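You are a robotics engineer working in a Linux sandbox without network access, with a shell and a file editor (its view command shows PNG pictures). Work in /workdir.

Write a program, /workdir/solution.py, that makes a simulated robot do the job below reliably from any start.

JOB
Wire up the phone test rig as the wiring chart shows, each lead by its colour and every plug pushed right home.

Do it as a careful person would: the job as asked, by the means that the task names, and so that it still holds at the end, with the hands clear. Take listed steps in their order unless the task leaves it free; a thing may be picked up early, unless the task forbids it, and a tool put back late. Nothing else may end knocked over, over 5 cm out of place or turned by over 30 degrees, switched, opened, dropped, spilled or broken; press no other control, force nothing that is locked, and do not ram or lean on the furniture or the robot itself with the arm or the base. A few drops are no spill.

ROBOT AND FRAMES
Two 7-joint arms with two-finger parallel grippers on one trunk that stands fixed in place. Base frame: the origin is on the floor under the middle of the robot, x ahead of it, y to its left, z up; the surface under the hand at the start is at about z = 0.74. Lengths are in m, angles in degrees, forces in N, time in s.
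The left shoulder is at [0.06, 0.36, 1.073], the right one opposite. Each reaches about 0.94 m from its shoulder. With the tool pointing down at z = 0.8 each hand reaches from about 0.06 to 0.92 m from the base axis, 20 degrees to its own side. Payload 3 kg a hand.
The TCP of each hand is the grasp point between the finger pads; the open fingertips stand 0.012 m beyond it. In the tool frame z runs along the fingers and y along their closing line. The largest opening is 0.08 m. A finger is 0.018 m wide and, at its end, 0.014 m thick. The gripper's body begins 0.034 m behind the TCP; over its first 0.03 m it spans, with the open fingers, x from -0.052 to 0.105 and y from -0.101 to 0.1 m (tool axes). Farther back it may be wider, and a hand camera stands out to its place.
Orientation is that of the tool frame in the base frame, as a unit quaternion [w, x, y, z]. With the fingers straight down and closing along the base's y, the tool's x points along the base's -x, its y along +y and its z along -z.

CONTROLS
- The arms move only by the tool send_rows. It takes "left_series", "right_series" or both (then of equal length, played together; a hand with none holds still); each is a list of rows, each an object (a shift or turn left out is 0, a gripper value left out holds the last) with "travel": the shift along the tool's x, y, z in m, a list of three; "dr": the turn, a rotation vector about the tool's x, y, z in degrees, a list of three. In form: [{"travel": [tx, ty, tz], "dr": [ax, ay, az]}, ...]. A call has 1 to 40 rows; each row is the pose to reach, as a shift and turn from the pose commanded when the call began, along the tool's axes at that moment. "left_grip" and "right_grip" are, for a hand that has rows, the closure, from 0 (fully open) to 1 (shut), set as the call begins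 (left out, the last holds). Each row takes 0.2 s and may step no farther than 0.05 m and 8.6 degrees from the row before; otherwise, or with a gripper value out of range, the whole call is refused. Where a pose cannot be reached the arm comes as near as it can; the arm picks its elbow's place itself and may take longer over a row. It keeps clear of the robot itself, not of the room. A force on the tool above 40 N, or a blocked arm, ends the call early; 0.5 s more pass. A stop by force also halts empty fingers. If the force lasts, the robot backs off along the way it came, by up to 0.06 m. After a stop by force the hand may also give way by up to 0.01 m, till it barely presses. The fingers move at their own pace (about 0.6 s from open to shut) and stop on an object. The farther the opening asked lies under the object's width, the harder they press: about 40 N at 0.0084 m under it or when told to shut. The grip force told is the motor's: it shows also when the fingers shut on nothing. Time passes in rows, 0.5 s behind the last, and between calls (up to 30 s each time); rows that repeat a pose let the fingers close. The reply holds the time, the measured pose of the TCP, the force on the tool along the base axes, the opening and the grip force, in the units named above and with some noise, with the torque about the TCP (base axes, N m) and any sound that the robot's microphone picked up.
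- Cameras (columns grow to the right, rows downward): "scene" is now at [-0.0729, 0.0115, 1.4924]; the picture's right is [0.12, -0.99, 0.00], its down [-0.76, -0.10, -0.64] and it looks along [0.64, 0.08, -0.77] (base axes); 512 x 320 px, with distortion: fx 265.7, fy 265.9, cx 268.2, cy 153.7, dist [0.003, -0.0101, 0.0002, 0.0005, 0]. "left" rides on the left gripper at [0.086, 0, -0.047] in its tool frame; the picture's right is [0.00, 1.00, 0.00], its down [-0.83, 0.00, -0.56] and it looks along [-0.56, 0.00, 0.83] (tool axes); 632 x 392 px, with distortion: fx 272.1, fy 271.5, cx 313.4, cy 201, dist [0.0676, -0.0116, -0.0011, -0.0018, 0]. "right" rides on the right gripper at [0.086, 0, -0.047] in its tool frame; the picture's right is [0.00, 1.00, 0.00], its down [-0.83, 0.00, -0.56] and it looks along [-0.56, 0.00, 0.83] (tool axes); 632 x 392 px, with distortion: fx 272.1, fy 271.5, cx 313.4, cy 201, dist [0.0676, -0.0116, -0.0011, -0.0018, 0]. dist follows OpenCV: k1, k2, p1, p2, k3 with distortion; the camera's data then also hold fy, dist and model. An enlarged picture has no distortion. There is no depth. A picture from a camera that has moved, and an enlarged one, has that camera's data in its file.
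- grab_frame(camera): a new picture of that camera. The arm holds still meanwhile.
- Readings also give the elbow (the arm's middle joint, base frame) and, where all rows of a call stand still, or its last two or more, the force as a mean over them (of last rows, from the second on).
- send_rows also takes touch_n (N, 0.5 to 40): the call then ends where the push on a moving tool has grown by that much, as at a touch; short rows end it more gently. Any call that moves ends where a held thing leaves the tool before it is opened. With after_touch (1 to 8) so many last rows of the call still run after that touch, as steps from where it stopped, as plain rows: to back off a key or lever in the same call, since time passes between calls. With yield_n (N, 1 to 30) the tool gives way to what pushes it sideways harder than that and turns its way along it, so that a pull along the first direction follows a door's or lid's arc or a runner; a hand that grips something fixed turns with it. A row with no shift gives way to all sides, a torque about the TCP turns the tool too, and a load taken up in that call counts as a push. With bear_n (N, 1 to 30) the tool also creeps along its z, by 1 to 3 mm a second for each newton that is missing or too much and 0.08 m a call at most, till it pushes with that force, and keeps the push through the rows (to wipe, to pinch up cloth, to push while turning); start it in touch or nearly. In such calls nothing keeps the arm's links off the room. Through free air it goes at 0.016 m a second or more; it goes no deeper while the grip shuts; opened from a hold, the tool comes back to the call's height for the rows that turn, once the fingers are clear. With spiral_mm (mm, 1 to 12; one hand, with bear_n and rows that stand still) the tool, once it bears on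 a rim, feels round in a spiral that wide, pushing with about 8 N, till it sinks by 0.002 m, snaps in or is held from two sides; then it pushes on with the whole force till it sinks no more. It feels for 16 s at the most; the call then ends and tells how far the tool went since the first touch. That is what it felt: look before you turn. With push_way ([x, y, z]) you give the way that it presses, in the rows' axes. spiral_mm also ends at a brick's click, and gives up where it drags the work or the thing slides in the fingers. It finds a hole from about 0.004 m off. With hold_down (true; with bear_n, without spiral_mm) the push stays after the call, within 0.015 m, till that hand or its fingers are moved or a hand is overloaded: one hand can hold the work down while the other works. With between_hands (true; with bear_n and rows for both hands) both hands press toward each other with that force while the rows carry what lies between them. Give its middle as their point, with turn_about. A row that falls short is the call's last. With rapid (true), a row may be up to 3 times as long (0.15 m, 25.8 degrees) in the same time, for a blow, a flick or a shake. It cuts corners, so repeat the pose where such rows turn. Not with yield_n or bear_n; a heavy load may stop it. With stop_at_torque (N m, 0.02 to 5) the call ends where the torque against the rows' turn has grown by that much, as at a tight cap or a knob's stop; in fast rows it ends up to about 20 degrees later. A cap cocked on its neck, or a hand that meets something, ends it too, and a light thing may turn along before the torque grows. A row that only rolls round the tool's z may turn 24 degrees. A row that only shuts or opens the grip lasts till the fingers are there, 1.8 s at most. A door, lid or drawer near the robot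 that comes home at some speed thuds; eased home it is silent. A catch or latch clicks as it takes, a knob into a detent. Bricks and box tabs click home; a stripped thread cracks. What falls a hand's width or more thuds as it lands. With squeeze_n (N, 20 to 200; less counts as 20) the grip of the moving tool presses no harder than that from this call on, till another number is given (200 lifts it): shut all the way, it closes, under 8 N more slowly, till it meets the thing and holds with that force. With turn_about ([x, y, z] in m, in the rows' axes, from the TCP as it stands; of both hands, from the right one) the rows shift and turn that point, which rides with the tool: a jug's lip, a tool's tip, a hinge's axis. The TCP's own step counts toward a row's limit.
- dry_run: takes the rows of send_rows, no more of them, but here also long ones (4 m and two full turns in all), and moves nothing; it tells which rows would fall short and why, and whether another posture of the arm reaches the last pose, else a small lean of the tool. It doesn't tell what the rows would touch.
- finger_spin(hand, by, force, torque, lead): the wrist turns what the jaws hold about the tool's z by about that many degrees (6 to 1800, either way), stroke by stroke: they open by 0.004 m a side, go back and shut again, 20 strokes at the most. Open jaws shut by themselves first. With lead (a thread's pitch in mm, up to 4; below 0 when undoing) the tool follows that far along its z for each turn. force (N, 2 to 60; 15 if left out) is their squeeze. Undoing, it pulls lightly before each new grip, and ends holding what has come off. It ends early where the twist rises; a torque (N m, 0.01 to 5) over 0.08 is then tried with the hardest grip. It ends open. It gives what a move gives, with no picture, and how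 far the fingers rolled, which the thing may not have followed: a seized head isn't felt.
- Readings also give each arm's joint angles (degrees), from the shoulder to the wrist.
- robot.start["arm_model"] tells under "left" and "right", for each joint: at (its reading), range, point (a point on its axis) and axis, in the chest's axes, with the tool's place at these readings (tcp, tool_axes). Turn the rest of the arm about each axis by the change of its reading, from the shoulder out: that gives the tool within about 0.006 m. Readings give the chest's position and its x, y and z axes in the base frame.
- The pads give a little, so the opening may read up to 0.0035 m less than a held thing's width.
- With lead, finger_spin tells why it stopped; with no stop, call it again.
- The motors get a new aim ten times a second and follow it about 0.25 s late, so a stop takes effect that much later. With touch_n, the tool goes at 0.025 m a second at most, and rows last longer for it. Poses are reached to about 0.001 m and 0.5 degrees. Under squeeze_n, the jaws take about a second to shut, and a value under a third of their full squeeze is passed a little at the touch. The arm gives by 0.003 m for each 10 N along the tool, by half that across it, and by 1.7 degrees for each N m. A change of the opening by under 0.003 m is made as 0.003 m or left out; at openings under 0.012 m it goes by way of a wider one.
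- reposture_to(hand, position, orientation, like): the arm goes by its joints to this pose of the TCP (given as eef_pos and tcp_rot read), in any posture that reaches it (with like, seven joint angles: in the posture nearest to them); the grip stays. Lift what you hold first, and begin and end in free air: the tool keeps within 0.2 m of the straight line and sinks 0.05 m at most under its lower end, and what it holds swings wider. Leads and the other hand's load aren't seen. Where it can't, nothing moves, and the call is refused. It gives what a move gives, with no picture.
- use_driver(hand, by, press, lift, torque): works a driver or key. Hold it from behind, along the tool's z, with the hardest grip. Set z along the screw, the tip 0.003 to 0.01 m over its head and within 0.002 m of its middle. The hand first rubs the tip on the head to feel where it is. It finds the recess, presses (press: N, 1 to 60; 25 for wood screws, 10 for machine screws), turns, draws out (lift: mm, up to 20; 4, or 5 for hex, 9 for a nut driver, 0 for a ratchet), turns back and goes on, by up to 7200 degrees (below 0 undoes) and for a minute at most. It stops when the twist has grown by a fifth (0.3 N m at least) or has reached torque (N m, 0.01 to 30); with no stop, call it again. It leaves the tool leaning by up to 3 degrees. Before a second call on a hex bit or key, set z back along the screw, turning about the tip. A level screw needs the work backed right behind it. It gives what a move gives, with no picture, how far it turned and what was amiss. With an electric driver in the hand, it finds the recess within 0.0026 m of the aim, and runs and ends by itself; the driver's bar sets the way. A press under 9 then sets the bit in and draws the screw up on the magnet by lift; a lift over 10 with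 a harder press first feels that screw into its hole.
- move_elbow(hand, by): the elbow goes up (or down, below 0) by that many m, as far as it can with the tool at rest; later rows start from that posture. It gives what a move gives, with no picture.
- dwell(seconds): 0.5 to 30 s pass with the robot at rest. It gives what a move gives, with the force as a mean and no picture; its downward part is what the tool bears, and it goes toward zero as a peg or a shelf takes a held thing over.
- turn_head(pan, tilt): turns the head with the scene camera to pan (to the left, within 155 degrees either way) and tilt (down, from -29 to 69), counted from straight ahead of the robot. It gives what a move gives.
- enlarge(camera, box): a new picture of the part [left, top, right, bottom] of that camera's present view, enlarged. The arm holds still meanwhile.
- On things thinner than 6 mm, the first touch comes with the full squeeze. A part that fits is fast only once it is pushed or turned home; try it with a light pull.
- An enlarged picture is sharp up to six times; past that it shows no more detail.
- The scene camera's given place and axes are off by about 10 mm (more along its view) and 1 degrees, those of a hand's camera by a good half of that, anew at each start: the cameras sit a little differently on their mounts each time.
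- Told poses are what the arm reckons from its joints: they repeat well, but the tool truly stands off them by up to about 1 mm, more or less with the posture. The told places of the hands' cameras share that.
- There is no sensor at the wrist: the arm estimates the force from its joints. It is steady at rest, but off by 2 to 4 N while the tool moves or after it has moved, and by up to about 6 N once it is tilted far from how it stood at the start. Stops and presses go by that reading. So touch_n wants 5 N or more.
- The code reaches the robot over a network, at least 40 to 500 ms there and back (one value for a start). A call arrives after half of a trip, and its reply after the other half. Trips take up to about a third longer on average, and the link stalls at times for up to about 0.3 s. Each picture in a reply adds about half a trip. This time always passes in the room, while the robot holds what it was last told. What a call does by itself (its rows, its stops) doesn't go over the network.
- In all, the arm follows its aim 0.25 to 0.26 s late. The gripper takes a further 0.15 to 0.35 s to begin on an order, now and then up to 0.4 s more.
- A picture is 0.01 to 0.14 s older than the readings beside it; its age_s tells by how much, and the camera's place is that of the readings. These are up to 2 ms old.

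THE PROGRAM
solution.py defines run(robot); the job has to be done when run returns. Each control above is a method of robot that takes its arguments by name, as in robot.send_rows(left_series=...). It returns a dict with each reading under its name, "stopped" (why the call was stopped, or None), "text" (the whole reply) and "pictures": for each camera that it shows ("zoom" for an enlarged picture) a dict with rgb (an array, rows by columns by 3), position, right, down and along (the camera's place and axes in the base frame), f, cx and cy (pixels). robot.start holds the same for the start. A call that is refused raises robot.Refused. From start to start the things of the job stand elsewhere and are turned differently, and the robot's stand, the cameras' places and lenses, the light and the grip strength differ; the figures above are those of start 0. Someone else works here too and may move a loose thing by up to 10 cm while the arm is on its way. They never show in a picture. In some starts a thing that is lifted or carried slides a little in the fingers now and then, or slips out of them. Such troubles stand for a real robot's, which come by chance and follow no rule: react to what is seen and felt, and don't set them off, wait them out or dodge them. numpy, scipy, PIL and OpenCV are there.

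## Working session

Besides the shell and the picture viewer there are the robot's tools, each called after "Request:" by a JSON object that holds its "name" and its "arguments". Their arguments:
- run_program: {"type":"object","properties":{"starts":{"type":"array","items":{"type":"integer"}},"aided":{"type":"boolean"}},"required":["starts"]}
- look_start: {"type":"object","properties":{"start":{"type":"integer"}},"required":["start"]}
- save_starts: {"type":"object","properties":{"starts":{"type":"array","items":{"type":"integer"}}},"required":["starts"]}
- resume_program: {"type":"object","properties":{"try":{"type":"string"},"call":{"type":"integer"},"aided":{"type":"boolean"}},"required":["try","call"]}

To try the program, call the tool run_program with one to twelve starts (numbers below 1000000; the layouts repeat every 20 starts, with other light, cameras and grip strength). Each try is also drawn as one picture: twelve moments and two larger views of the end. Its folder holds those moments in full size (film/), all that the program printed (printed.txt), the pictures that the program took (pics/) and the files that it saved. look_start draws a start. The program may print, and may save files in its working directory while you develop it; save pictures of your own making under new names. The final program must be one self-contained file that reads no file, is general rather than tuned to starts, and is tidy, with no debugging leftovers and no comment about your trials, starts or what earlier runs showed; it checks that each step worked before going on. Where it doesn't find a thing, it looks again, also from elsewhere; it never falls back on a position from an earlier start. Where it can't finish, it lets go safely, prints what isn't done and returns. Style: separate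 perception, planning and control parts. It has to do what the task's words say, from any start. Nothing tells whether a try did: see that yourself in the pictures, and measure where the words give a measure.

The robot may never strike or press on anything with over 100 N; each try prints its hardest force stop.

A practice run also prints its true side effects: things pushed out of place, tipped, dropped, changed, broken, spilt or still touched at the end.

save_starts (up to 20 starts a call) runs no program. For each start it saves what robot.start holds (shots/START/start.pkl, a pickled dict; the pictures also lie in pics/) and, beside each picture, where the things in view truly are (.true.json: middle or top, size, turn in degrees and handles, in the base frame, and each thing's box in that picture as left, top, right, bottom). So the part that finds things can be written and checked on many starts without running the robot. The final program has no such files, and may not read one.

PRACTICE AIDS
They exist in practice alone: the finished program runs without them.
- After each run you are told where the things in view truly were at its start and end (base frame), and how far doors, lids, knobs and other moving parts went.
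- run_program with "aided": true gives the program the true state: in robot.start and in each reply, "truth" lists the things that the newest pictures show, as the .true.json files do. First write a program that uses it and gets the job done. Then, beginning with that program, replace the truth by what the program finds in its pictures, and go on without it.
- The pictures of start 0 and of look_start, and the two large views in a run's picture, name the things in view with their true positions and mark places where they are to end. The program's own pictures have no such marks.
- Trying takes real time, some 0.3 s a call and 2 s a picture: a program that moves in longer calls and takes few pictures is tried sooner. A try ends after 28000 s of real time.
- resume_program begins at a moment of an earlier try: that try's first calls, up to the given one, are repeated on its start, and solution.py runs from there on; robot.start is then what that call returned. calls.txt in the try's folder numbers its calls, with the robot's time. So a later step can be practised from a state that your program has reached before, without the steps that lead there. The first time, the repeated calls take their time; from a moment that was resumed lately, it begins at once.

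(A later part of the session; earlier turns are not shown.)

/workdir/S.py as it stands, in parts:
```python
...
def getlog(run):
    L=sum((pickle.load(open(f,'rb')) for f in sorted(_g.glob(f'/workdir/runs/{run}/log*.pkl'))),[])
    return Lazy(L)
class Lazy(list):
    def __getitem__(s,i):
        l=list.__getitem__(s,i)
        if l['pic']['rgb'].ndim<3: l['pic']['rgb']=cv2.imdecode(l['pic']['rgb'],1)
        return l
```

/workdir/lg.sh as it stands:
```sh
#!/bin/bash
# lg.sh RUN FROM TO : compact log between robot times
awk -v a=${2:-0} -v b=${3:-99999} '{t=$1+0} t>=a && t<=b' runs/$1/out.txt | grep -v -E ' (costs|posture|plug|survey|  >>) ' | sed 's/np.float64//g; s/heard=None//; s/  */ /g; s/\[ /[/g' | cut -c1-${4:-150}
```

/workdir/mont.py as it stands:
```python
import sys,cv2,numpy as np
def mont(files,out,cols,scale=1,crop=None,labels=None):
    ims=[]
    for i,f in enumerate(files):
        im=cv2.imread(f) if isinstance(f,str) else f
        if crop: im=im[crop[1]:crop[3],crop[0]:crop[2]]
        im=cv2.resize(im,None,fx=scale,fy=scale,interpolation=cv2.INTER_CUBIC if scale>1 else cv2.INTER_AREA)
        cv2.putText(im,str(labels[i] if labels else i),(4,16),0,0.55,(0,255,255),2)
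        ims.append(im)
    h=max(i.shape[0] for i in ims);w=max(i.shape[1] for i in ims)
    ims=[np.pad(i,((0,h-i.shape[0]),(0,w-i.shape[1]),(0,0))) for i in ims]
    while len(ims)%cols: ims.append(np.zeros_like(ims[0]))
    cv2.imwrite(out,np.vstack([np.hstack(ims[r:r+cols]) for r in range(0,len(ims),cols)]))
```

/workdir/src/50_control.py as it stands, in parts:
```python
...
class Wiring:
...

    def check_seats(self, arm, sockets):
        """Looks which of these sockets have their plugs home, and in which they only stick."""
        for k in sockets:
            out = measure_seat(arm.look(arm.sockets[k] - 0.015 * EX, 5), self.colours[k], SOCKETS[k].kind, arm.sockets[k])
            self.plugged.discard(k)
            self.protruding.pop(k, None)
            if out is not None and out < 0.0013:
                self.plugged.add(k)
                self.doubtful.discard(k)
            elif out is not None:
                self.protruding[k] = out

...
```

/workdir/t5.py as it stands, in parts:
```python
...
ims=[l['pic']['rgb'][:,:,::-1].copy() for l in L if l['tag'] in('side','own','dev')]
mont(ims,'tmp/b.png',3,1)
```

Request:
{"name": "run_program", "arguments": {"starts": [21,24,25,26,31,32,33,37,23,27,38,30]}}

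```text
start 21: the program ran to its end; ended at 735 s after 449 calls; force stops 0; side effects: none; picture: runs/019_start21/film.png
truly, at the start (base frame, m): blue lead middle [0.532, 0.383, 0.742]; blue phone plug middle [0.637, 0.42, 0.744], turned -85.0 degrees; blue usb plug middle [0.641, 0.364, 0.744], turned -85.0 degrees; red lead middle [0.532, 0.165, 0.742]; red banana plug middle [0.643, 0.138, 0.745], turned -118.0 degrees; red banana plug middle [0.617, 0.088, 0.745], turned -118.0 degrees; black lead middle [0.505, 0.28, 0.742]; black banana plug middle [0.616, 0.252, 0.745], turned -119.0 degrees; black banana plug middle [0.59, 0.203, 0.745], turned -119.0 degrees; white lead middle [0.54, -0.012, 0.742]; white usb plug middle [0.64, 0.037, 0.744], turned -79.0 degrees; white phone plug middle [0.65, -0.018, 0.744], turned -79.0 degrees; yellow lead middle [0.489, -0.142, 0.743]; yellow usb plug middle [0.594, -0.173, 0.745], turned -120.0 degrees; yellow power plug middle [0.571, -0.222, 0.745], turned -121.0 degrees; green lead middle [0.545, -0.115, 0.743]
truly, at the end (base frame, m): blue lead middle [0.586, 0.326, 0.759]; blue phone plug middle [0.691, 0.361, 0.776], turned -90.0 degrees; blue usb plug middle [0.691, 0.28, 0.776], turned -90.0 degrees; red lead middle [0.585, 0.176, 0.758]; red banana plug middle [0.693, 0.228, 0.776], turned -90.0 degrees; red banana plug middle [0.693, 0.122, 0.776], turned -90.0 degrees; black lead middle [0.584, 0.133, 0.759]; black banana plug middle [0.693, 0.186, 0.776], turned -90.0 degrees; black banana plug middle [0.693, 0.084, 0.776], turned -90.0 degrees; white lead middle [0.591, -0.04, 0.758]; white usb plug middle [0.691, 0.042, 0.776], turned -90.0 degrees; white phone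 plug middle [0.691, -0.086, 0.776], turned -92.0 degrees; yellow lead middle [0.598, -0.11, 0.762]; yellow usb plug middle [0.691, 0.002, 0.776], turned -88.0 degrees; yellow power plug middle [0.692, -0.221, 0.776], turned -90.0 degrees; green lead middle [0.586, -0.135, 0.758]
All twelve plugs are home.

start 24: the program ran to its end; ended at 797 s after 502 calls; force stops 0; side effects: none; picture: runs/019_start24/film.png
truly, at the start (base frame, m): blue lead middle [0.492, 0.331, 0.742]; blue phone plug middle [0.599, 0.36, 0.744], turned -89.0 degrees; blue usb plug middle [0.6, 0.304, 0.744], turned -89.0 degrees; red lead middle [0.407, 0.077, 0.742]; red banana plug middle [0.519, 0.101, 0.745], turned -92.0 degrees; red banana plug middle [0.517, 0.045, 0.745], turned -92.0 degrees; black lead middle [0.434, 0.232, 0.742]; black banana plug middle [0.549, 0.233, 0.745], turned -104.0 degrees; black banana plug middle [0.536, 0.179, 0.745], turned -104.0 degrees; white lead middle [0.539, 0.036, 0.742]; white usb plug middle [0.614, 0.105, 0.744], turned -119.0 degrees; white phone plug middle [0.587, 0.056, 0.744], turned -119.0 degrees; yellow lead middle [0.389, -0.221, 0.742]; yellow usb plug middle [0.477, -0.153, 0.744], turned -67.0 degrees; yellow power plug middle [0.5, -0.204, 0.745], turned -67.0 degrees; green lead middle [0.517, -0.226, 0.743]
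truly, at the end (base frame, m): blue lead middle [0.535, 0.268, 0.759]; blue phone plug middle [0.641, 0.311, 0.776], turned -90.0 degrees; blue usb plug middle [0.641, 0.23, 0.776], turned -90.0 degrees; red lead middle [0.537, 0.109, 0.759]; red banana plug middle [0.643, 0.178, 0.776], turned -90.0 degrees; red banana plug middle [0.643, 0.072, 0.776], turned -90.0 degrees; black lead middle [0.535, 0.092, 0.76]; black banana plug middle [0.643, 0.136, 0.776], turned -90.0 degrees; black banana plug middle [0.643, 0.034, 0.776], turned -90.0 degrees; white lead middle [0.553, -0.106, 0.758]; white usb plug middle [0.641, -0.008, 0.776], turned -90.0 degrees; white phone plug middle [0.641, -0.137, 0.776], turned -91.0 degrees; yellow lead middle [0.549, -0.158, 0.76]; yellow usb plug middle [0.641, -0.048, 0.776], turned -89.0 degrees; yellow power plug middle [0.642, -0.271, 0.776], turned -90.0 degrees; green lead middle [0.536, -0.202, 0.758]
All twelve plugs are home.

start 25: the program ran to its end; ended at 651 s after 437 calls; force stops 0; side effects: none; picture: runs/019_start25/film.png
truly, at the start (base frame, m): blue lead middle [0.353, 0.27, 0.743]; blue phone plug middle [0.441, 0.331, 0.744], turned -70.0 degrees; blue usb plug middle [0.47, 0.271, 0.744], turned -80.0 degrees; red lead middle [0.393, 0.093, 0.742]; red banana plug middle [0.489, 0.156, 0.745], turned -71.0 degrees; red banana plug middle [0.507, 0.102, 0.745], turned -71.0 degrees; black lead middle [0.442, 0.26, 0.742]; black banana plug middle [0.557, 0.275, 0.745], turned -95.0 degrees; black banana plug middle [0.55, 0.219, 0.745], turned -95.0 degrees; white lead middle [0.35, -0.001, 0.743]; white usb plug middle [0.456, 0.031, 0.744], turned -86.0 degrees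; white phone plug middle [0.457, -0.01, 0.745], turned -82.0 degrees; yellow lead middle [0.391, -0.218, 0.742]; yellow usb plug middle [0.501, -0.197, 0.744], turned -94.0 degrees; yellow power plug middle [0.498, -0.252, 0.745], turned -94.0 degrees; green lead middle [0.426, -0.06, 0.742]
truly, at the end (base frame, m): blue lead middle [0.485, 0.326, 0.759]; blue phone plug middle [0.591, 0.361, 0.776], turned -90.0 degrees; blue usb plug middle [0.591, 0.28, 0.776], turned -91.0 degrees; red lead middle [0.485, 0.175, 0.758]; red banana plug middle [0.593, 0.228, 0.776], turned -90.0 degrees; red banana plug middle [0.593, 0.122, 0.776], turned -90.0 degrees; black lead middle [0.484, 0.134, 0.759]; black banana plug middle [0.593, 0.186, 0.776], turned -90.0 degrees; black banana plug middle [0.593, 0.084, 0.776], turned -90.0 degrees; white lead middle [0.491, -0.04, 0.758]; white usb plug middle [0.591, 0.042, 0.776], turned -90.0 degrees; white phone plug middle [0.59, -0.087, 0.776], turned -92.0 degrees; yellow lead middle [0.498, -0.108, 0.763]; yellow usb plug middle [0.591, 0.002, 0.776], turned -90.0 degrees; yellow power plug middle [0.592, -0.221, 0.776], turned -90.0 degrees; green lead middle [0.486, -0.137, 0.757]
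All twelve plugs are home.

start 26: the program ran to its end; ended at 701 s after 456 calls; force stops 0; side effects: none; picture: runs/019_start26/film.png
truly, at the start (base frame, m): blue lead middle [0.508, 0.323, 0.742]; blue phone plug middle [0.605, 0.378, 0.744], turned -75.0 degrees; blue usb plug middle [0.62, 0.324, 0.744], turned -75.0 degrees; red lead middle [0.476, 0.004, 0.743]; red banana plug middle [0.551, 0.089, 0.745], turned -58.0 degrees; red banana plug middle [0.587, 0.041, 0.745], turned -61.0 degrees; black lead middle [0.42, 0.172, 0.742]; black banana plug middle [0.53, 0.204, 0.745], turned -88.0 degrees; black banana plug middle [0.532, 0.148, 0.745], turned -88.0 degrees; white lead middle [0.484, -0.026, 0.744]; white usb plug middle [0.597, -0.017, 0.745], turned -98.0 degrees; white phone plug middle [0.584, -0.071, 0.744], turned -100.0 degrees; yellow lead middle [0.34, -0.285, 0.741]; yellow usb plug middle [0.434, -0.225, 0.744], turned -72.0 degrees; yellow power plug middle [0.452, -0.277, 0.745], turned -72.0 degrees; green lead middle [0.38, -0.152, 0.742]
truly, at the end (base frame, m): blue lead middle [0.535, 0.268, 0.759]; blue phone plug middle [0.641, 0.311, 0.776], turned -90.0 degrees; blue usb plug middle [0.641, 0.23, 0.776], turned -90.0 degrees; red lead middle [0.542, 0.098, 0.758]; red banana plug middle [0.643, 0.178, 0.776], turned -90.0 degrees; red banana plug middle [0.643, 0.072, 0.776], turned -90.0 degrees; black lead middle [0.534, 0.087, 0.759]; black banana plug middle [0.643, 0.136, 0.776], turned -90.0 degrees; black banana plug middle [0.643, 0.034, 0.776], turned -90.0 degrees; white lead middle [0.553, -0.033, 0.761]; white usb plug middle [0.641, -0.008, 0.776], turned -91.0 degrees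; white phone plug middle [0.641, -0.137, 0.776], turned -91.0 degrees; yellow lead middle [0.549, -0.158, 0.76]; yellow usb plug middle [0.641, -0.048, 0.776], turned -90.0 degrees; yellow power plug middle [0.642, -0.271, 0.776], turned -90.0 degrees; green lead middle [0.545, -0.17, 0.762]
All twelve plugs are home.

start 31: the program ran to its end; ended at 888 s after 450 calls; force stops 1, the hardest at 40 N; side effects: none; picture: runs/019_start31/film.png
truly, at the start (base frame, m): blue lead middle [0.402, 0.317, 0.742]; blue phone plug middle [0.512, 0.336, 0.744], turned -95.0 degrees; blue usb plug middle [0.508, 0.28, 0.744], turned -95.0 degrees; red lead middle [0.425, 0.105, 0.744]; red banana plug middle [0.54, 0.099, 0.746], turned -108.0 degrees; red banana plug middle [0.521, 0.04, 0.745], turned -109.0 degrees; black lead middle [0.462, 0.133, 0.742]; black banana plug middle [0.542, 0.215, 0.745], turned -58.0 degrees; black banana plug middle [0.572, 0.168, 0.745], turned -57.0 degrees; white lead middle [0.401, -0.061, 0.742]; white usb plug middle [0.504, -0.019, 0.744], turned -82.0 degrees; white phone plug middle [0.511, -0.074, 0.744], turned -82.0 degrees; yellow lead middle [0.408, -0.268, 0.742]; yellow usb plug middle [0.504, -0.212, 0.744], turned -74.0 degrees; yellow power plug middle [0.52, -0.266, 0.745], turned -74.0 degrees; green lead middle [0.503, -0.168, 0.742]
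truly, at the end (base frame, m): blue lead middle [0.535, 0.273, 0.759]; blue phone plug middle [0.641, 0.311, 0.776], turned -90.0 degrees; blue usb plug middle [0.641, 0.23, 0.776], turned -90.0 degrees; red lead middle [0.535, 0.126, 0.758]; red banana plug middle [0.643, 0.178, 0.776], turned -90.0 degrees; red banana plug middle [0.643, 0.072, 0.776], turned -90.0 degrees; black lead middle [0.534, 0.083, 0.759]; black banana plug middle [0.643, 0.136, 0.776], turned -90.0 degrees; black banana plug middle [0.643, 0.034, 0.776], turned -90.0 degrees; white lead middle [0.54, -0.089, 0.758]; white usb plug middle [0.641, -0.008, 0.776], turned -90.0 degrees; white phone plug middle [0.641, -0.136, 0.776], turned -91.0 degrees; yellow lead middle [0.548, -0.158, 0.763]; yellow usb plug middle [0.641, -0.048, 0.776], turned -89.0 degrees; yellow power plug middle [0.642, -0.271, 0.776], turned -90.0 degrees; green lead middle [0.536, -0.183, 0.758]
All twelve plugs are home.

start 32: the program ran to its end; ended at 750 s after 431 calls; force stops 0; side effects: none; picture: runs/019_start32/film.png
truly, at the start (base frame, m): blue lead middle [0.541, 0.23, 0.742]; blue phone plug middle [0.639, 0.282, 0.744], turned -77.0 degrees; blue usb plug middle [0.652, 0.228, 0.744], turned -77.0 degrees; red lead middle [0.547, 0.071, 0.742]; red banana plug middle [0.662, 0.05, 0.745], turned -119.0 degrees; red banana plug middle [0.635, 0.0, 0.745], turned -119.0 degrees; black lead middle [0.491, 0.155, 0.742]; black banana plug middle [0.606, 0.15, 0.745], turned -106.0 degrees; black banana plug middle [0.59, 0.097, 0.745], turned -106.0 degrees; white lead middle [0.517, -0.062, 0.742]; white usb plug middle [0.628, -0.055, 0.744], turned -101.0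 degrees; white phone plug middle [0.617, -0.11, 0.744], turned -101.0 degrees; yellow lead middle [0.513, -0.293, 0.742]; yellow usb plug middle [0.625, -0.305, 0.744], turned -110.0 degrees; yellow power plug middle [0.606, -0.358, 0.745], turned -110.0 degrees; green lead middle [0.523, -0.172, 0.742]
truly, at the end (base frame, m): blue lead middle [0.585, 0.222, 0.759]; blue phone plug middle [0.691, 0.261, 0.776], turned -90.0 degrees; blue usb plug middle [0.691, 0.18, 0.776], turned -90.0 degrees; red lead middle [0.586, 0.06, 0.759]; red banana plug middle [0.693, 0.128, 0.776], turned -90.0 degrees; red banana plug middle [0.693, 0.022, 0.776], turned -90.0 degrees; black lead middle [0.585, 0.041, 0.756]; black banana plug middle [0.693, 0.086, 0.776], turned -90.0 degrees; black banana plug middle [0.693, -0.016, 0.776], turned -90.0 degrees; white lead middle [0.588, -0.122, 0.758]; white usb plug middle [0.691, -0.058, 0.776], turned -90.0 degrees; white phone plug middle [0.691, -0.187, 0.776], turned -91.0 degrees; yellow lead middle [0.598, -0.21, 0.763]; yellow usb plug middle [0.691, -0.098, 0.777], turned -89.0 degrees; yellow power plug middle [0.692, -0.321, 0.776], turned -90.0 degrees; green lead middle [0.585, -0.248, 0.757]
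All twelve plugs are home.

start 33: the program ran to its end; ended at 816 s after 492 calls; force stops 0; side effects: none; picture: runs/019_start33/film.png
truly, at the start (base frame, m): blue lead middle [0.506, 0.363, 0.742]; blue phone plug middle [0.61, 0.402, 0.744], turned -84.0 degrees; blue usb plug middle [0.616, 0.346, 0.744], turned -84.0 degrees; red lead middle [0.464, 0.105, 0.744]; red banana plug middle [0.576, 0.109, 0.745], turned -99.0 degrees; red banana plug middle [0.567, 0.054, 0.745], turned -99.0 degrees; black lead middle [0.471, 0.182, 0.742]; black banana plug middle [0.572, 0.237, 0.745], turned -76.0 degrees; black banana plug middle [0.586, 0.183, 0.745], turned -76.0 degrees; white lead middle [0.388, 0.085, 0.742]; white usb plug middle [0.499, 0.076, 0.744], turned -110.0 degrees; white phone plug middle [0.48, 0.023, 0.744], turned -110.0 degrees; yellow lead middle [0.433, -0.28, 0.742]; yellow usb plug middle [0.531, -0.227, 0.744], turned -76.0 degrees; yellow power plug middle [0.545, -0.281, 0.745], turned -76.0 degrees; green lead middle [0.393, -0.107, 0.742]
truly, at the end (base frame, m): blue lead middle [0.535, 0.269, 0.759]; blue phone plug middle [0.641, 0.311, 0.776], turned -90.0 degrees; blue usb plug middle [0.641, 0.23, 0.776], turned -90.0 degrees; red lead middle [0.553, 0.082, 0.762]; red banana plug middle [0.643, 0.178, 0.776], turned -90.0 degrees; red banana plug middle [0.643, 0.072, 0.776], turned -90.0 degrees; black lead middle [0.534, 0.086, 0.759]; black banana plug middle [0.643, 0.136, 0.776], turned -90.0 degrees; black banana plug middle [0.643, 0.034, 0.776], turned -90.0 degrees; white lead middle [0.542, -0.051, 0.758]; white usb plug middle [0.64, -0.008, 0.775], turned -91.0 degrees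; white phone plug middle [0.641, -0.137, 0.776], turned -91.0 degrees; yellow lead middle [0.549, -0.16, 0.758]; yellow usb plug middle [0.641, -0.048, 0.776], turned -90.0 degrees; yellow power plug middle [0.642, -0.271, 0.776], turned -90.0 degrees; green lead middle [0.535, -0.2, 0.758]
Going on from a new look: the white plug slipped out of the fingers.
All twelve plugs are home.

start 37: the program ran to its end; ended at 864 s after 450 calls; force stops 0; side effects: none; picture: runs/019_start37/film.png
truly, at the start (base frame, m): blue lead middle [0.535, 0.28, 0.742]; blue phone plug middle [0.646, 0.284, 0.744], turned -103.0 degrees; blue usb plug middle [0.634, 0.229, 0.744], turned -103.0 degrees; red lead middle [0.435, -0.016, 0.742]; red banana plug middle [0.541, 0.028, 0.745], turned -82.0 degrees; red banana plug middle [0.549, -0.028, 0.745], turned -82.0 degrees; black lead middle [0.439, 0.083, 0.742]; black banana plug middle [0.539, 0.14, 0.745], turned -74.0 degrees; black banana plug middle [0.554, 0.086, 0.745], turned -74.0 degrees; white lead middle [0.377, -0.104, 0.742]; white usb plug middle [0.486, -0.082, 0.744], turned -93.0 degrees; white phone plug middle [0.482, -0.138, 0.744], turned -93.0 degrees; yellow lead middle [0.352, -0.377, 0.742]; yellow usb plug middle [0.454, -0.331, 0.744], turned -80.0 degrees; yellow power plug middle [0.464, -0.386, 0.745], turned -80.0 degrees; green lead middle [0.487, -0.295, 0.742]
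truly, at the end (base frame, m): blue lead middle [0.536, 0.168, 0.758]; blue phone plug middle [0.641, 0.211, 0.776], turned -90.0 degrees; blue usb plug middle [0.641, 0.13, 0.776], turned -90.0 degrees; red lead middle [0.535, 0.025, 0.758]; red banana plug middle [0.643, 0.078, 0.776], turned -90.0 degrees; red banana plug middle [0.643, -0.028, 0.776], turned -90.0 degrees; black lead middle [0.534, -0.016, 0.759]; black banana plug middle [0.643, 0.036, 0.776], turned -90.0 degrees; black banana plug middle [0.643, -0.066, 0.776], turned -90.0 degrees; white lead middle [0.538, -0.172, 0.758]; white usb plug middle [0.641, -0.108, 0.776], turned -90.0 degrees; white phone plug middle [0.641, -0.237, 0.776], turned -91.0 degrees; yellow lead middle [0.548, -0.261, 0.763]; yellow usb plug middle [0.641, -0.148, 0.776], turned -90.0 degrees; yellow power plug middle [0.641, -0.371, 0.776], turned -91.0 degrees; green lead middle [0.537, -0.279, 0.758]
All twelve plugs are home.

start 23: the program ran to its end; ended at 715 s after 462 calls; force stops 0; side effects: none; picture: runs/019_start23/film.png
truly, at the start (base frame, m): blue lead middle [0.448, 0.309, 0.742]; blue phone plug middle [0.556, 0.28, 0.744], turned -119.0 degrees; blue usb plug middle [0.529, 0.231, 0.744], turned -119.0 degrees; red lead middle [0.462, 0.082, 0.742]; red banana plug middle [0.578, 0.074, 0.745], turned -112.0 degrees; red banana plug middle [0.556, 0.022, 0.745], turned -112.0 degrees; black lead middle [0.415, 0.185, 0.742]; black banana plug middle [0.526, 0.156, 0.745], turned -118.0 degrees; black banana plug middle [0.5, 0.107, 0.745], turned -118.0 degrees; white lead middle [0.446, -0.195, 0.742]; white usb plug middle [0.523, -0.118, 0.744], turned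 -64.0 degrees; white phone plug middle [0.555, -0.165, 0.744], turned -60.0 degrees; yellow lead middle [0.36, -0.321, 0.742]; yellow usb plug middle [0.471, -0.307, 0.744], turned -97.0 degrees; green lead middle [0.385, -0.226, 0.743]; green audio plug middle [0.497, -0.186, 0.746], turned -78.0 degrees
truly, at the end (base frame, m): blue lead middle [0.485, 0.223, 0.759]; blue phone plug middle [0.591, 0.261, 0.776], turned -90.0 degrees; blue usb plug middle [0.591, 0.18, 0.776], turned -90.0 degrees; red lead middle [0.485, 0.069, 0.758]; red banana plug middle [0.593, 0.128, 0.776], turned -90.0 degrees; red banana plug middle [0.593, 0.022, 0.776], turned -90.0 degrees; black lead middle [0.484, 0.033, 0.76]; black banana plug middle [0.593, 0.086, 0.776], turned -90.0 degrees; black banana plug middle [0.593, -0.016, 0.776], turned -90.0 degrees; white lead middle [0.488, -0.121, 0.759]; white usb plug middle [0.591, -0.058, 0.776], turned -90.0 degrees; white phone plug middle [0.591, -0.187, 0.776], turned -90.0 degrees; yellow lead middle [0.498, -0.209, 0.762]; yellow usb plug middle [0.591, -0.098, 0.776], turned -90.0 degrees; yellow power plug middle [0.592, -0.321, 0.776], turned -90.0 degrees; green lead middle [0.485, -0.244, 0.758]
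All twelve plugs are home.

start 27: the program ran to its end; ended at 755 s after 478 calls; force stops 0; side effects: none; picture: runs/019_start27/film.png
truly, at the start (base frame, m): blue lead middle [0.569, 0.332, 0.742]; blue phone plug middle [0.68, 0.343, 0.744], turned -99.0 degrees; blue usb plug middle [0.672, 0.288, 0.744], turned -99.0 degrees; red lead middle [0.491, 0.092, 0.742]; red banana plug middle [0.597, 0.137, 0.745], turned -81.0 degrees; red banana plug middle [0.605, 0.082, 0.745], turned -81.0 degrees; black lead middle [0.553, 0.168, 0.742]; black banana plug middle [0.658, 0.207, 0.745], turned -79.0 degrees; black banana plug middle [0.668, 0.152, 0.745], turned -79.0 degrees; white lead middle [0.486, -0.082, 0.742]; white usb plug middle [0.567, -0.005, 0.744], turned -62.0 degrees; white phone plug middle [0.594, -0.055, 0.744], turned -62.0 degrees; yellow lead middle [0.511, -0.29, 0.742]; yellow usb plug middle [0.621, -0.27, 0.744], turned -94.0 degrees; yellow power plug middle [0.617, -0.326, 0.745], turned -94.0 degrees; green lead middle [0.522, -0.158, 0.742]
truly, at the end (base frame, m): blue lead middle [0.585, 0.269, 0.759]; blue phone plug middle [0.691, 0.311, 0.776], turned -90.0 degrees; blue usb plug middle [0.691, 0.23, 0.776], turned -90.0 degrees; red lead middle [0.586, 0.126, 0.756]; red banana plug middle [0.693, 0.178, 0.776], turned -90.0 degrees; red banana plug middle [0.693, 0.072, 0.776], turned -90.0 degrees; black lead middle [0.585, 0.088, 0.759]; black banana plug middle [0.693, 0.136, 0.776], turned -90.0 degrees; black banana plug middle [0.693, 0.034, 0.776], turned -90.0 degrees; white lead middle [0.588, -0.072, 0.758]; white usb plug middle [0.691, -0.008, 0.776], turned -90.0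 degrees; white phone plug middle [0.691, -0.137, 0.776], turned -90.0 degrees; yellow lead middle [0.598, -0.16, 0.763]; yellow usb plug middle [0.691, -0.048, 0.776], turned -90.0 degrees; yellow power plug middle [0.692, -0.271, 0.776], turned -90.0 degrees; green lead middle [0.585, -0.194, 0.757]
Going on from a new look: the fingers didn't close on the black lead alone.
All twelve plugs are home.

start 38: the program ran to its end; ended at 936 s after 569 calls; force stops 1, the hardest at 40 N; side effects: none; picture: runs/019_start38/film.png
truly, at the start (base frame, m): blue lead middle [0.414, 0.232, 0.742]; blue phone plug middle [0.524, 0.245, 0.744], turned -98.0 degrees; blue usb plug middle [0.516, 0.189, 0.744], turned -98.0 degrees; red lead middle [0.496, 0.037, 0.743]; red banana plug middle [0.606, -0.002, 0.745], turned -120.0 degrees; red banana plug middle [0.571, -0.048, 0.745], turned -123.0 degrees; black lead middle [0.448, 0.086, 0.743]; black banana plug middle [0.559, 0.117, 0.745], turned -88.0 degrees; black banana plug middle [0.56, 0.064, 0.746], turned -89.0 degrees; white lead middle [0.517, -0.187, 0.742]; white usb plug middle [0.628, -0.179, 0.744], turned -100.0 degrees; white phone plug middle [0.618, -0.234, 0.744], turned -100.0 degrees; yellow lead middle [0.448, -0.344, 0.742]; yellow usb plug middle [0.554, -0.307, 0.744], turned -86.0 degrees; yellow power plug middle [0.559, -0.363, 0.745], turned -86.0 degrees; green lead middle [0.385, -0.179, 0.743]
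truly, at the end (base frame, m): blue lead middle [0.535, 0.173, 0.759]; blue phone plug middle [0.641, 0.211, 0.776], turned -90.0 degrees; blue usb plug middle [0.641, 0.13, 0.776], turned -90.0 degrees; red lead middle [0.535, 0.02, 0.758]; red banana plug middle [0.643, 0.078, 0.776], turned -90.0 degrees; red banana plug middle [0.643, -0.028, 0.776], turned -90.0 degrees; black lead middle [0.534, -0.013, 0.759]; black banana plug middle [0.643, 0.036, 0.776], turned -90.0 degrees; black banana plug middle [0.643, -0.066, 0.776], turned -90.0 degrees; white lead middle [0.539, -0.184, 0.758]; white usb plug middle [0.641, -0.108, 0.776], turned -90.0 degrees; white phone plug middle [0.641, -0.237, 0.775], turned -89.0 degrees; yellow lead middle [0.561, -0.229, 0.765]; yellow usb plug middle [0.641, -0.148, 0.776], turned -90.0 degrees; yellow power plug middle [0.641, -0.371, 0.776], turned -91.0 degrees; green lead middle [0.534, -0.295, 0.76]
Going on from a new look: the right hand was stopped.
Going on from a new look: the right hand was stopped.
Going on from a new look: the right hand was stopped.
All twelve plugs are home.

start 30: the program ran to its end; ended at 775 s after 495 calls; force stops 0; side effects: none; picture: runs/019_start30/film.png
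truly, at the start (base frame, m): blue lead middle [0.376, 0.188, 0.742]; blue phone plug middle [0.486, 0.204, 0.744], turned -96.0 degrees; blue usb plug middle [0.48, 0.149, 0.744], turned -96.0 degrees; red lead middle [0.415, -0.139, 0.743]; red banana plug middle [0.498, -0.061, 0.745], turned -66.0 degrees; red banana plug middle [0.526, -0.11, 0.745], turned -61.0 degrees; black lead middle [0.411, 0.079, 0.742]; black banana plug middle [0.525, 0.091, 0.745], turned -98.0 degrees; black banana plug middle [0.517, 0.036, 0.745], turned -98.0 degrees; white lead middle [0.334, -0.164, 0.743]; white usb plug middle [0.439, -0.129, 0.745], turned -86.0 degrees; white phone plug middle [0.442, -0.175, 0.745], turned -82.0 degrees; yellow lead middle [0.438, -0.399, 0.743]; yellow usb plug middle [0.545, -0.402, 0.744], turned -105.0 degrees; yellow power plug middle [0.54, -0.458, 0.745], turned -108.0 degrees; green lead middle [0.398, -0.334, 0.743]
truly, at the end (base frame, m): blue lead middle [0.485, 0.119, 0.76]; blue phone plug middle [0.591, 0.161, 0.776], turned -90.0 degrees; blue usb plug middle [0.591, 0.08, 0.776], turned -90.0 degrees; red lead middle [0.513, -0.076, 0.76]; red banana plug middle [0.593, 0.028, 0.776], turned -90.0 degrees; red banana plug middle [0.593, -0.078, 0.776], turned -90.0 degrees; black lead middle [0.485, -0.061, 0.758]; black banana plug middle [0.593, -0.014, 0.776], turned -90.0 degrees; black banana plug middle [0.593, -0.116, 0.776], turned -90.0 degrees; white lead middle [0.511, -0.175, 0.764]; white usb plug middle [0.591, -0.158, 0.776], turned -91.0 degrees; white phone plug middle [0.591, -0.287, 0.776], turned -91.0 degrees; yellow lead middle [0.516, -0.324, 0.763]; yellow usb plug middle [0.59, -0.199,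 0.776], turned -89.0 degrees; yellow power plug middle [0.592, -0.421, 0.776], turned -90.0 degrees; green lead middle [0.502, -0.323, 0.757]
Going on from a new look: the right hand was stopped.
All twelve plugs are home.
```

```bash
cd /workdir && python3 p2.py 99 $(ls runs | grep ^019); for r in 019_start31 019_start38; do echo == $r; grep -n -B7 -A3 "its limit" runs/$r/out.txt | sed 's/heard=None//; s/  */ /g' | cut -c1-190; done; ls runs/019_start31/film
```

```text
start21  1 5 2 4~24 3~16 0 6 11 8 7 10~0 9~4 | 735s
start23  S0(p27,r17,c12) 0 4 5 2 3~0 1 10 11 9(c119,p109) 6 7~20 8 | 715s
start24  S11(p34,r84,c70) S11(p43,r52,c38) 8 6 S11(p71,r60,c46) 5 4 2 3 1 0 7 11 S10(p150,r135,c124) 10 9~4 | 796s
start25  0 1(c83,p37) 4 5 2 3~8 6 10 8 11(c54,p107) 7~8 9~8 | 651s
start26  1 S0(p37,r69,c58) 0 4 5 2 3 6~0 10 9 11 8 S7(p128,r45,c37) 7 | 701s
start27  5 2(c51,p37) S3~8(p46,r65,c58)!grip[46] S3~12(p53,r71,c64) 3 1 S0(p75,r77,c66) 0 4~0 6 10 9 8 7 11 | 755s
start30  11 7~0 10 9~24!stop[64] S9~24(p71,r45,c45) 9~0 S8(p86,r43,c67) 6 8 4 5 3 1 0 2 | 775s
start31  0 4 5 2 3 1 6 11 8 S7(p106,r69,c54)LIMIT 7 S10(p119,r55,c42) 10 9~0 | 888s
start32  0 4 5(c40,p46) 1 3 S2~4(p67,r47,c37) 2 6 10 9 8 7~0 11 | 750s
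start33  10 11 7~0 9~0(c97,p62) 8 6!slip[78] 6 4 5 3 S1(p122,r47,c50) 1 S0(p135,r77,c66) 0 2 | 816s
start37  4 5 2 3 S1(p61,r63,c78) 1 S0(p72,r85,c90) 0 6 11 9 8 7 10~8 | 863s
start38  0 4 5 3 1 S2~0(p69,r49,c39) 2 11 7 S10(p104,r77,c62)LIMIT 10 8 9 S6~8(p132,r47,c42)!stop[132]^ S6~8(p138,r45,c38)!stop[138] S6(p144,r61,c46)!stop[144] S6(p148,r77,c62)^POP 7(c44,p158) 6~12 | 936s
== 019_start31
205-621s c318 p103 plug colour=green q={'audio': 0.9} at=[ 0.6292 -0.1514] yaw=22.97 coarse=0.7867
206-621s c319 p104 plug colour=green q={'audio': 0.9} at=[ 0.6074 -0.0998] yaw=22.74 coarse=0.7806
207-621s c319 p104 survey side=right loose=[7, 9, 10] early=[(7, 9, 0.25), (7, 10, 0.25)] bulky=[]
208-621s c319 p104 costs c=[inf inf inf inf inf inf inf 0.7 inf 1.7 0.9 inf]
209-626s c322 p106 close d=[ 0.1813 -0.3912 0. ] yaw=-1.385 q=0.8272 was=0.8343
210-626s c322 p106 posture room=25 same=False
211-626s c322 p106 STEP k=7 shift=[ 0.4248 -0.2755 0.7537] grasp=((44.79), (0.0), (0.069), (0.004), (0.013), (54.0)) entry=None draw=0.008 bl=set() at=[ 0.5193 -0.204 0.7445]
212:639s c325 p106 >> stopped=stopped in row 8 (right hand): the force on the tool passed its limit at 40 N (the readings are from after the stop); the commanded pose is now the measured one
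213-640s c326 p106 gripped gap=0.002 force=[ 0.7 -1.2 1.2] err=[ 0.0982 -0.4399 0.6 ]
214-659s c332 p108 plug colour=yellow q={'usb': 0.81} at=[ 0.4659 -0.2208] yaw=56.2 coarse=0.8126
215-659s c333 p109 plug colour=green q={'audio': 0.9} at=[ 0.6293 -0.1512] yaw=22.89 coarse=0.7851
== 019_start38
202-517s c321 p101 plug colour=green q={'audio': 0.9} at=[ 0.5054 -0.134 ] yaw=7.385 coarse=0.784
203-517s c322 p102 plug colour=green q={'audio': 0.91} at=[ 0.5084 -0.1908] yaw=8.077 coarse=0.7722
204-517s c322 p102 survey side=right loose=[6, 8, 9, 10] early=[(6, 10, 1.0), (8, 10, 1.0), (9, 6, 0.25), (9, 8, 0.25), (10, 6, 0.25), (10, 8, 0.25)] bulky=[]
205-517s c322 p102 costs c=[inf inf inf inf inf inf 2.3 inf 2.2 3.1 1.1 inf]
206-521s c325 p104 close d=[-0.2591 -0.2799 0. ] yaw=0.3692 q=0.9023 was=0.9064
207-521s c325 p104 posture room=26 same=True
208-521s c325 p104 STEP k=10 shift=[ 0.4154 -0.2862 0.7537] grasp=((6.665), (0.0), (0.077), (0.004), (0.013), (62.0)) entry=None draw=0.008 bl=set() at=[ 0.5081 -0.1911 0.7454]
209:529s c328 p104 >> stopped=stopped in row 1 (right hand): the force on the tool passed its limit at 40 N (the readings are from after the stop); the commanded pose is now the measured one
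210-529s c328 p104 gripped gap=0.002 force=[ 0.6 -0.7 0. ] err=[-0.9899 0.0217 0.7 ]
211-548s c334 p106 plug colour=white q={'usb': 0.47, 'phone': 0.89} at=[ 0.6318 -0.2365] yaw=-10.38 coarse=0.8809
212-548s c335 p107 plug colour=white q={'usb': 0.9, 'phone': 0.52} at=[ 0.6419 -0.1813] yaw=-10.74 coarse=0.7115
00_0s.png
01_35s.png
02_62s.png
03_107s.png
04_140s.png
05_211s.png
06_273s.png
07_377s.png
08_471s.png
09_661s.png
10_776s.png
11_888s.png
```

View /workdir/runs/019_start38/film.png

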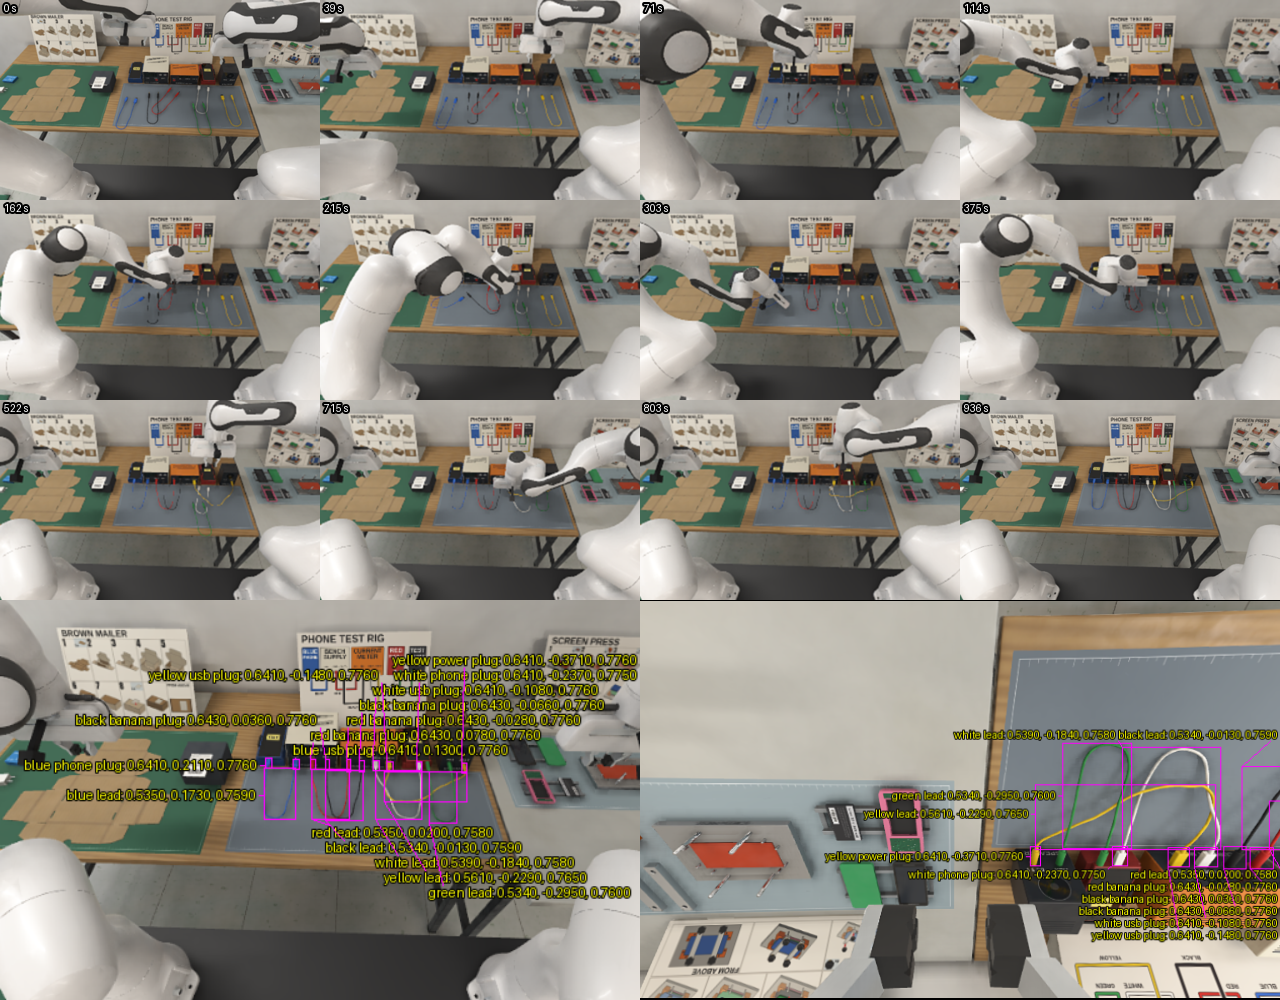

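```bash
cd /workdir && ./lg.sh 019_start38 680 850 210 | grep -v -E " (probe|push|close|seat) "; python3 t25.py 019_start38:132,6:138,6:144,6:148,6:158,7
```

```text
697s c427 p132 STEP k=6 shift=[0.5628 -0.1112 0.7553] grasp=((-10.671), (12.0), (0.047), (0.004), (0.013), (41.8)) entry=[-0. -0.008 0. ] draw=0.026 bl=set() at=[0.6421 -0.1812 0.7445]
710s c434 p132 gripped gap=0.0032 force=[-0.8 -0.8 1.4] err=[0.4029 0.1156 0.8735]
715s c435 p132 short at=[0.5805 -0.1237 0.7794] goal=[0.5628 -0.1112 0.7553] turn=[-1. -0.2 -2.3] joints=[-35.6 58.3 59.8 120.1 -87.1 48.4 81.5] f=[-3.2 -6.5 -1. ]
716s c436 p132 short at=[0.5793 -0.1287 0.7794] goal=[0.5965 -0.1724 0.7572] turn=[1.8 -0.5 6.9] joints=[-36.7 57.9 59.7 120.9 -86.9 47.2 82.1] f=[-1.3 -1.9 -0.1]
716s c436 p132 MISHAP what=the right hand was stopped
720s c438 p132 hooked at=[0.5831 -0.1364 0.809 ] f=[-0.5 0. -4.2]
723s c440 p132 hooked at=[0.5869 -0.1521 0.8193] f=[-0.1 3.6 -1.6]
738s c450 p138 STEP k=6 shift=[0.5349 -0.0928 0.7537] grasp=((13.406), (0.0), (0.045), (0.004), (0.013), (38.2)) entry=[-0.0069 -0.004 0. ] draw=0.026 bl=set() at=[0.6345 -0.1328 0.7445]
751s c457 p138 gripped gap=0.002 force=[-0.7 0. -0.3] err=[0.5966 -0.5896 0.6 ]
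755s c458 p138 short at=[0.5613 -0.1191 0.7795] goal=[0.5349 -0.0928 0.7537] turn=[-0.3 0. 4.5] joints=[-36.6 61.4 62.7 118.3 -73.6 54.8 64.9] f=[2.3 -4.4 -1.1]
760s c460 p138 MISHAP what=the right hand was stopped
776s c470 p144 STEP k=6 shift=[0.4889 -0.0912 0.7537] grasp=((12.599), (0.0), (0.061), (0.004), (0.013), (46.0)) entry=None draw=0.008 bl=set() at=[0.6377 -0.1312 0.7445]
784s c473 p144 gripped gap=0.0016 force=[-1.6 -3. 3.7] err=[1.0114 -0.754 0.7 ]
788s c474 p144 short at=[0.5483 -0.1278 0.7793] goal=[0.4889 -0.0912 0.7537] turn=[-0.5 0.5 6.8] joints=[-38.5 59.9 62.8 121.6 -74.7 53.4 63.9] f=[3.6 -4. -1.5]
792s c476 p144 MISHAP what=the right hand was stopped
807s c484 p148 STEP k=6 shift=[0.519 -0.1798 0.7537] grasp=((16.589), (0.0), (0.077), (0.004), (0.013), (62.0)) entry=None draw=0.008 bl=set() at=[0.6367 -0.1299 0.7445]
815s c487 p148 gripped gap=0.0012 force=[0.5 -0.8 -1. ] err=[0.4848 0.2156 0.5 ]
825s c490 p148 hooked at=[0.5236 -0.1804 0.8147] f=[2.9 0.1 -5.1]
839s c504 p158 STEP k=7 shift=None grasp=((47.083), (20.0), (0.02), (0.016), (0.032), (44.312)) entry=None draw=0.008 bl=set() at=[0.595 -0.1204 0.7445]
844s c506 p159 hover d=[0.7877 0.7385 0. ] yaw=-0.1385 q=0.7108
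850s c509 p159 gripped gap=0.0146 force=[2.9 0.1 4.2] err=[1.3 0.1 5.6]
132 6 q0.90 (array([-10.671,  12.   ,   0.047,   0.004,   0.013,  41.8  ]), array([-0.   , -0.008,  0.   ]), set(), array([ 0.5628, -0.1112,  0.7553])) 0.8
138 6 q0.00 (array([13.031,  0.   ,  0.045,  0.004,  0.013, 35.   ]), array([0., 0., 0.]), set(), array([ 0.5349, -0.0941,  0.7537])) 0.8
144 6 q0.67 (array([12.505, 12.   ,  0.047,  0.004,  0.013, 41.8  ]), array([-0.0077, -0.0021,  0.    ]), set(), array([ 0.5028, -0.0912,  0.7553])) 0.7
148 6 q0.77 (array([15.277,  0.   ,  0.045,  0.004,  0.013, 39.8  ]), array([-0.0116, -0.0031,  0.    ]), set(), array([ 0.5649, -0.1899,  0.7537])) 0.7
158 7 q0.84 (array([47.083, 20.   ,  0.02 ,  0.016,  0.032, 46.312]), None, set(), None) 0.7
```

View /workdir/tmp/a.png

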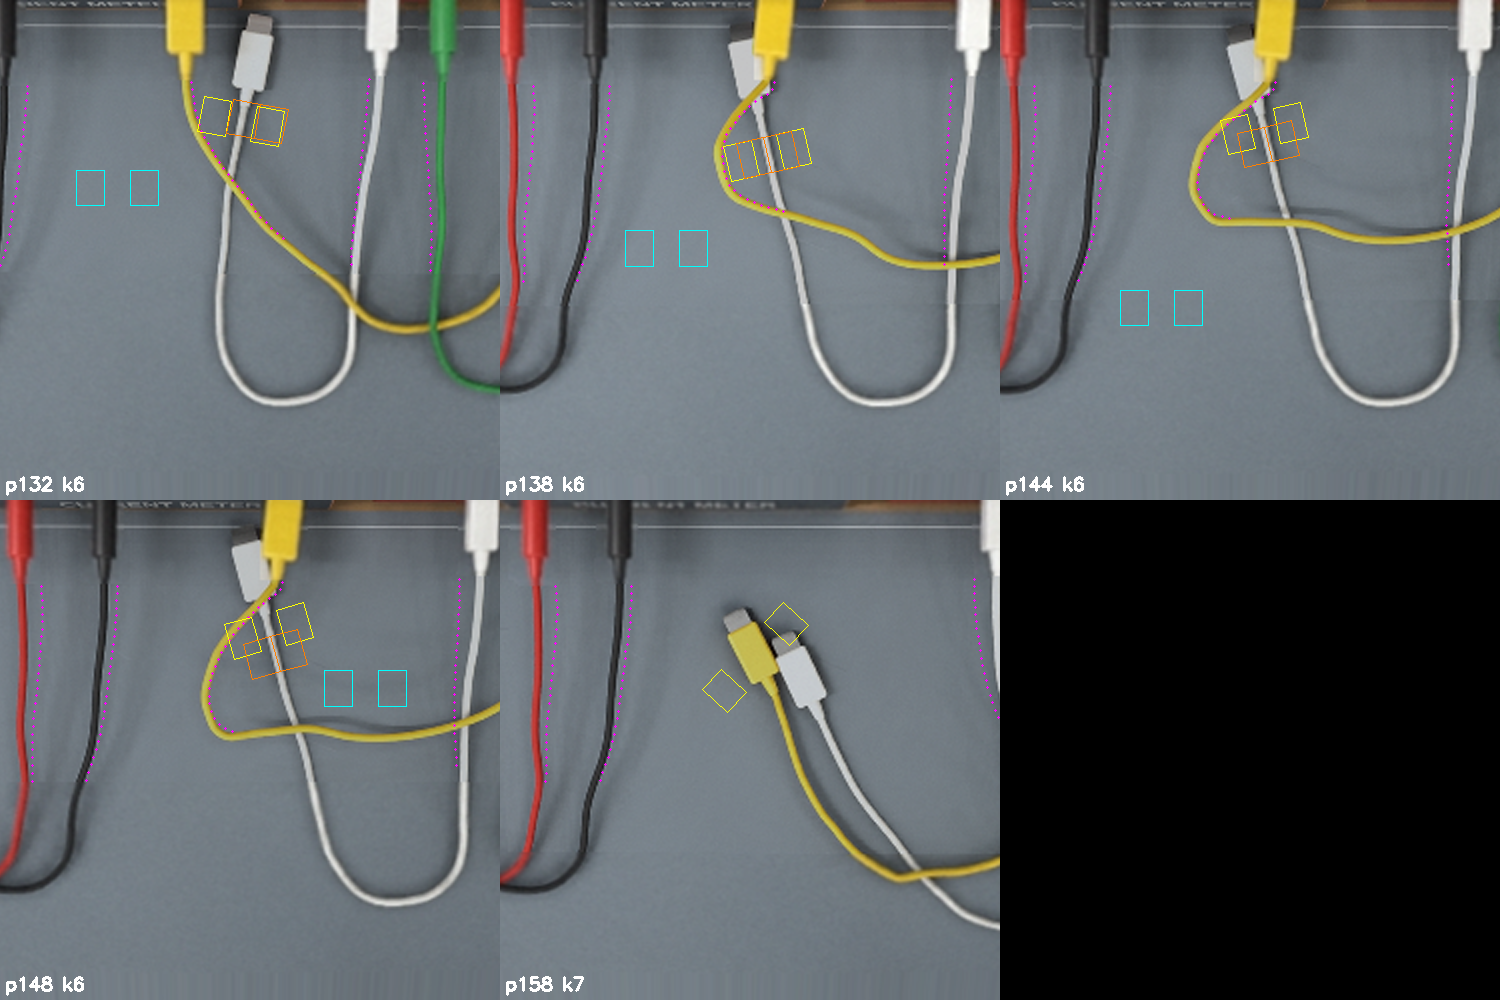

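```bash
cd /workdir && cat > t33.py <<'E'
# the last close-ups of the two green plugs of each run
from S import *
import sys
rows=[]
for run in sys.argv[1:]:
    L=getlog(run); ims=[]
    for k in (9,10):
        i=max(i for i in range(len(L)) if list.__getitem__(L,i)['tag']=='check_seats' and list.__getitem__(L,i).get('k')==k)
        im=L[i]['pic']['rgb'][:,:,::-1]; h,w=im.shape[:2]
        im=cv2.resize(np.ascontiguousarray(im[:,w//2-h//3:w//2+h//3]),(160,240)); cv2.putText(im,f'{run[9:]}:{k}',(3,232),0,0.5,(0,255,255),1); ims.append(im)
    rows.append(np.hstack(ims))
while len(rows)%4: rows.append(0*rows[0])
cv2.imwrite('tmp/b.png',np.vstack([np.hstack(rows[i:i+4]) for i in range(0,len(rows),4)]))
E
python3 t33.py $(ls runs | grep ^019); for r in $(ls runs | grep ^019); do echo -n "$r "; grep " seat " runs/$r/out.txt | tail -12 | grep green | sed -E 's/.*shift=\[ *(-?[0-9.]+).*q=(.*)/\1(\2)/' | tr '\n' ' '; echo; done
```

```text
019_start21 0.56(0.8953) 0.7(0.8877) 
019_start23 1.3(0.8679) 1.6(0.8548) 
019_start24 1.135(0.8913) 1.14(0.8814) 
019_start25 0.625(0.891) 0.66(0.8801) 
019_start26 0.065(0.8902) 0.265(0.8776) 
019_start27 0.95(0.8855) 1.3(0.8783) 
019_start30 0.565(0.833) 0.69(0.8732) 
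019_start31 1.085(0.8798) 1.135(0.8794) 
019_start32 0.885(0.893) 1.3(0.8803) 
019_start33 0.825(0.8605) 1.01(0.8739) 
019_start37 1.6(0.8944) 1.8(0.8878) 
019_start38 0.75(0.8935) 0.835(0.8863) 
```

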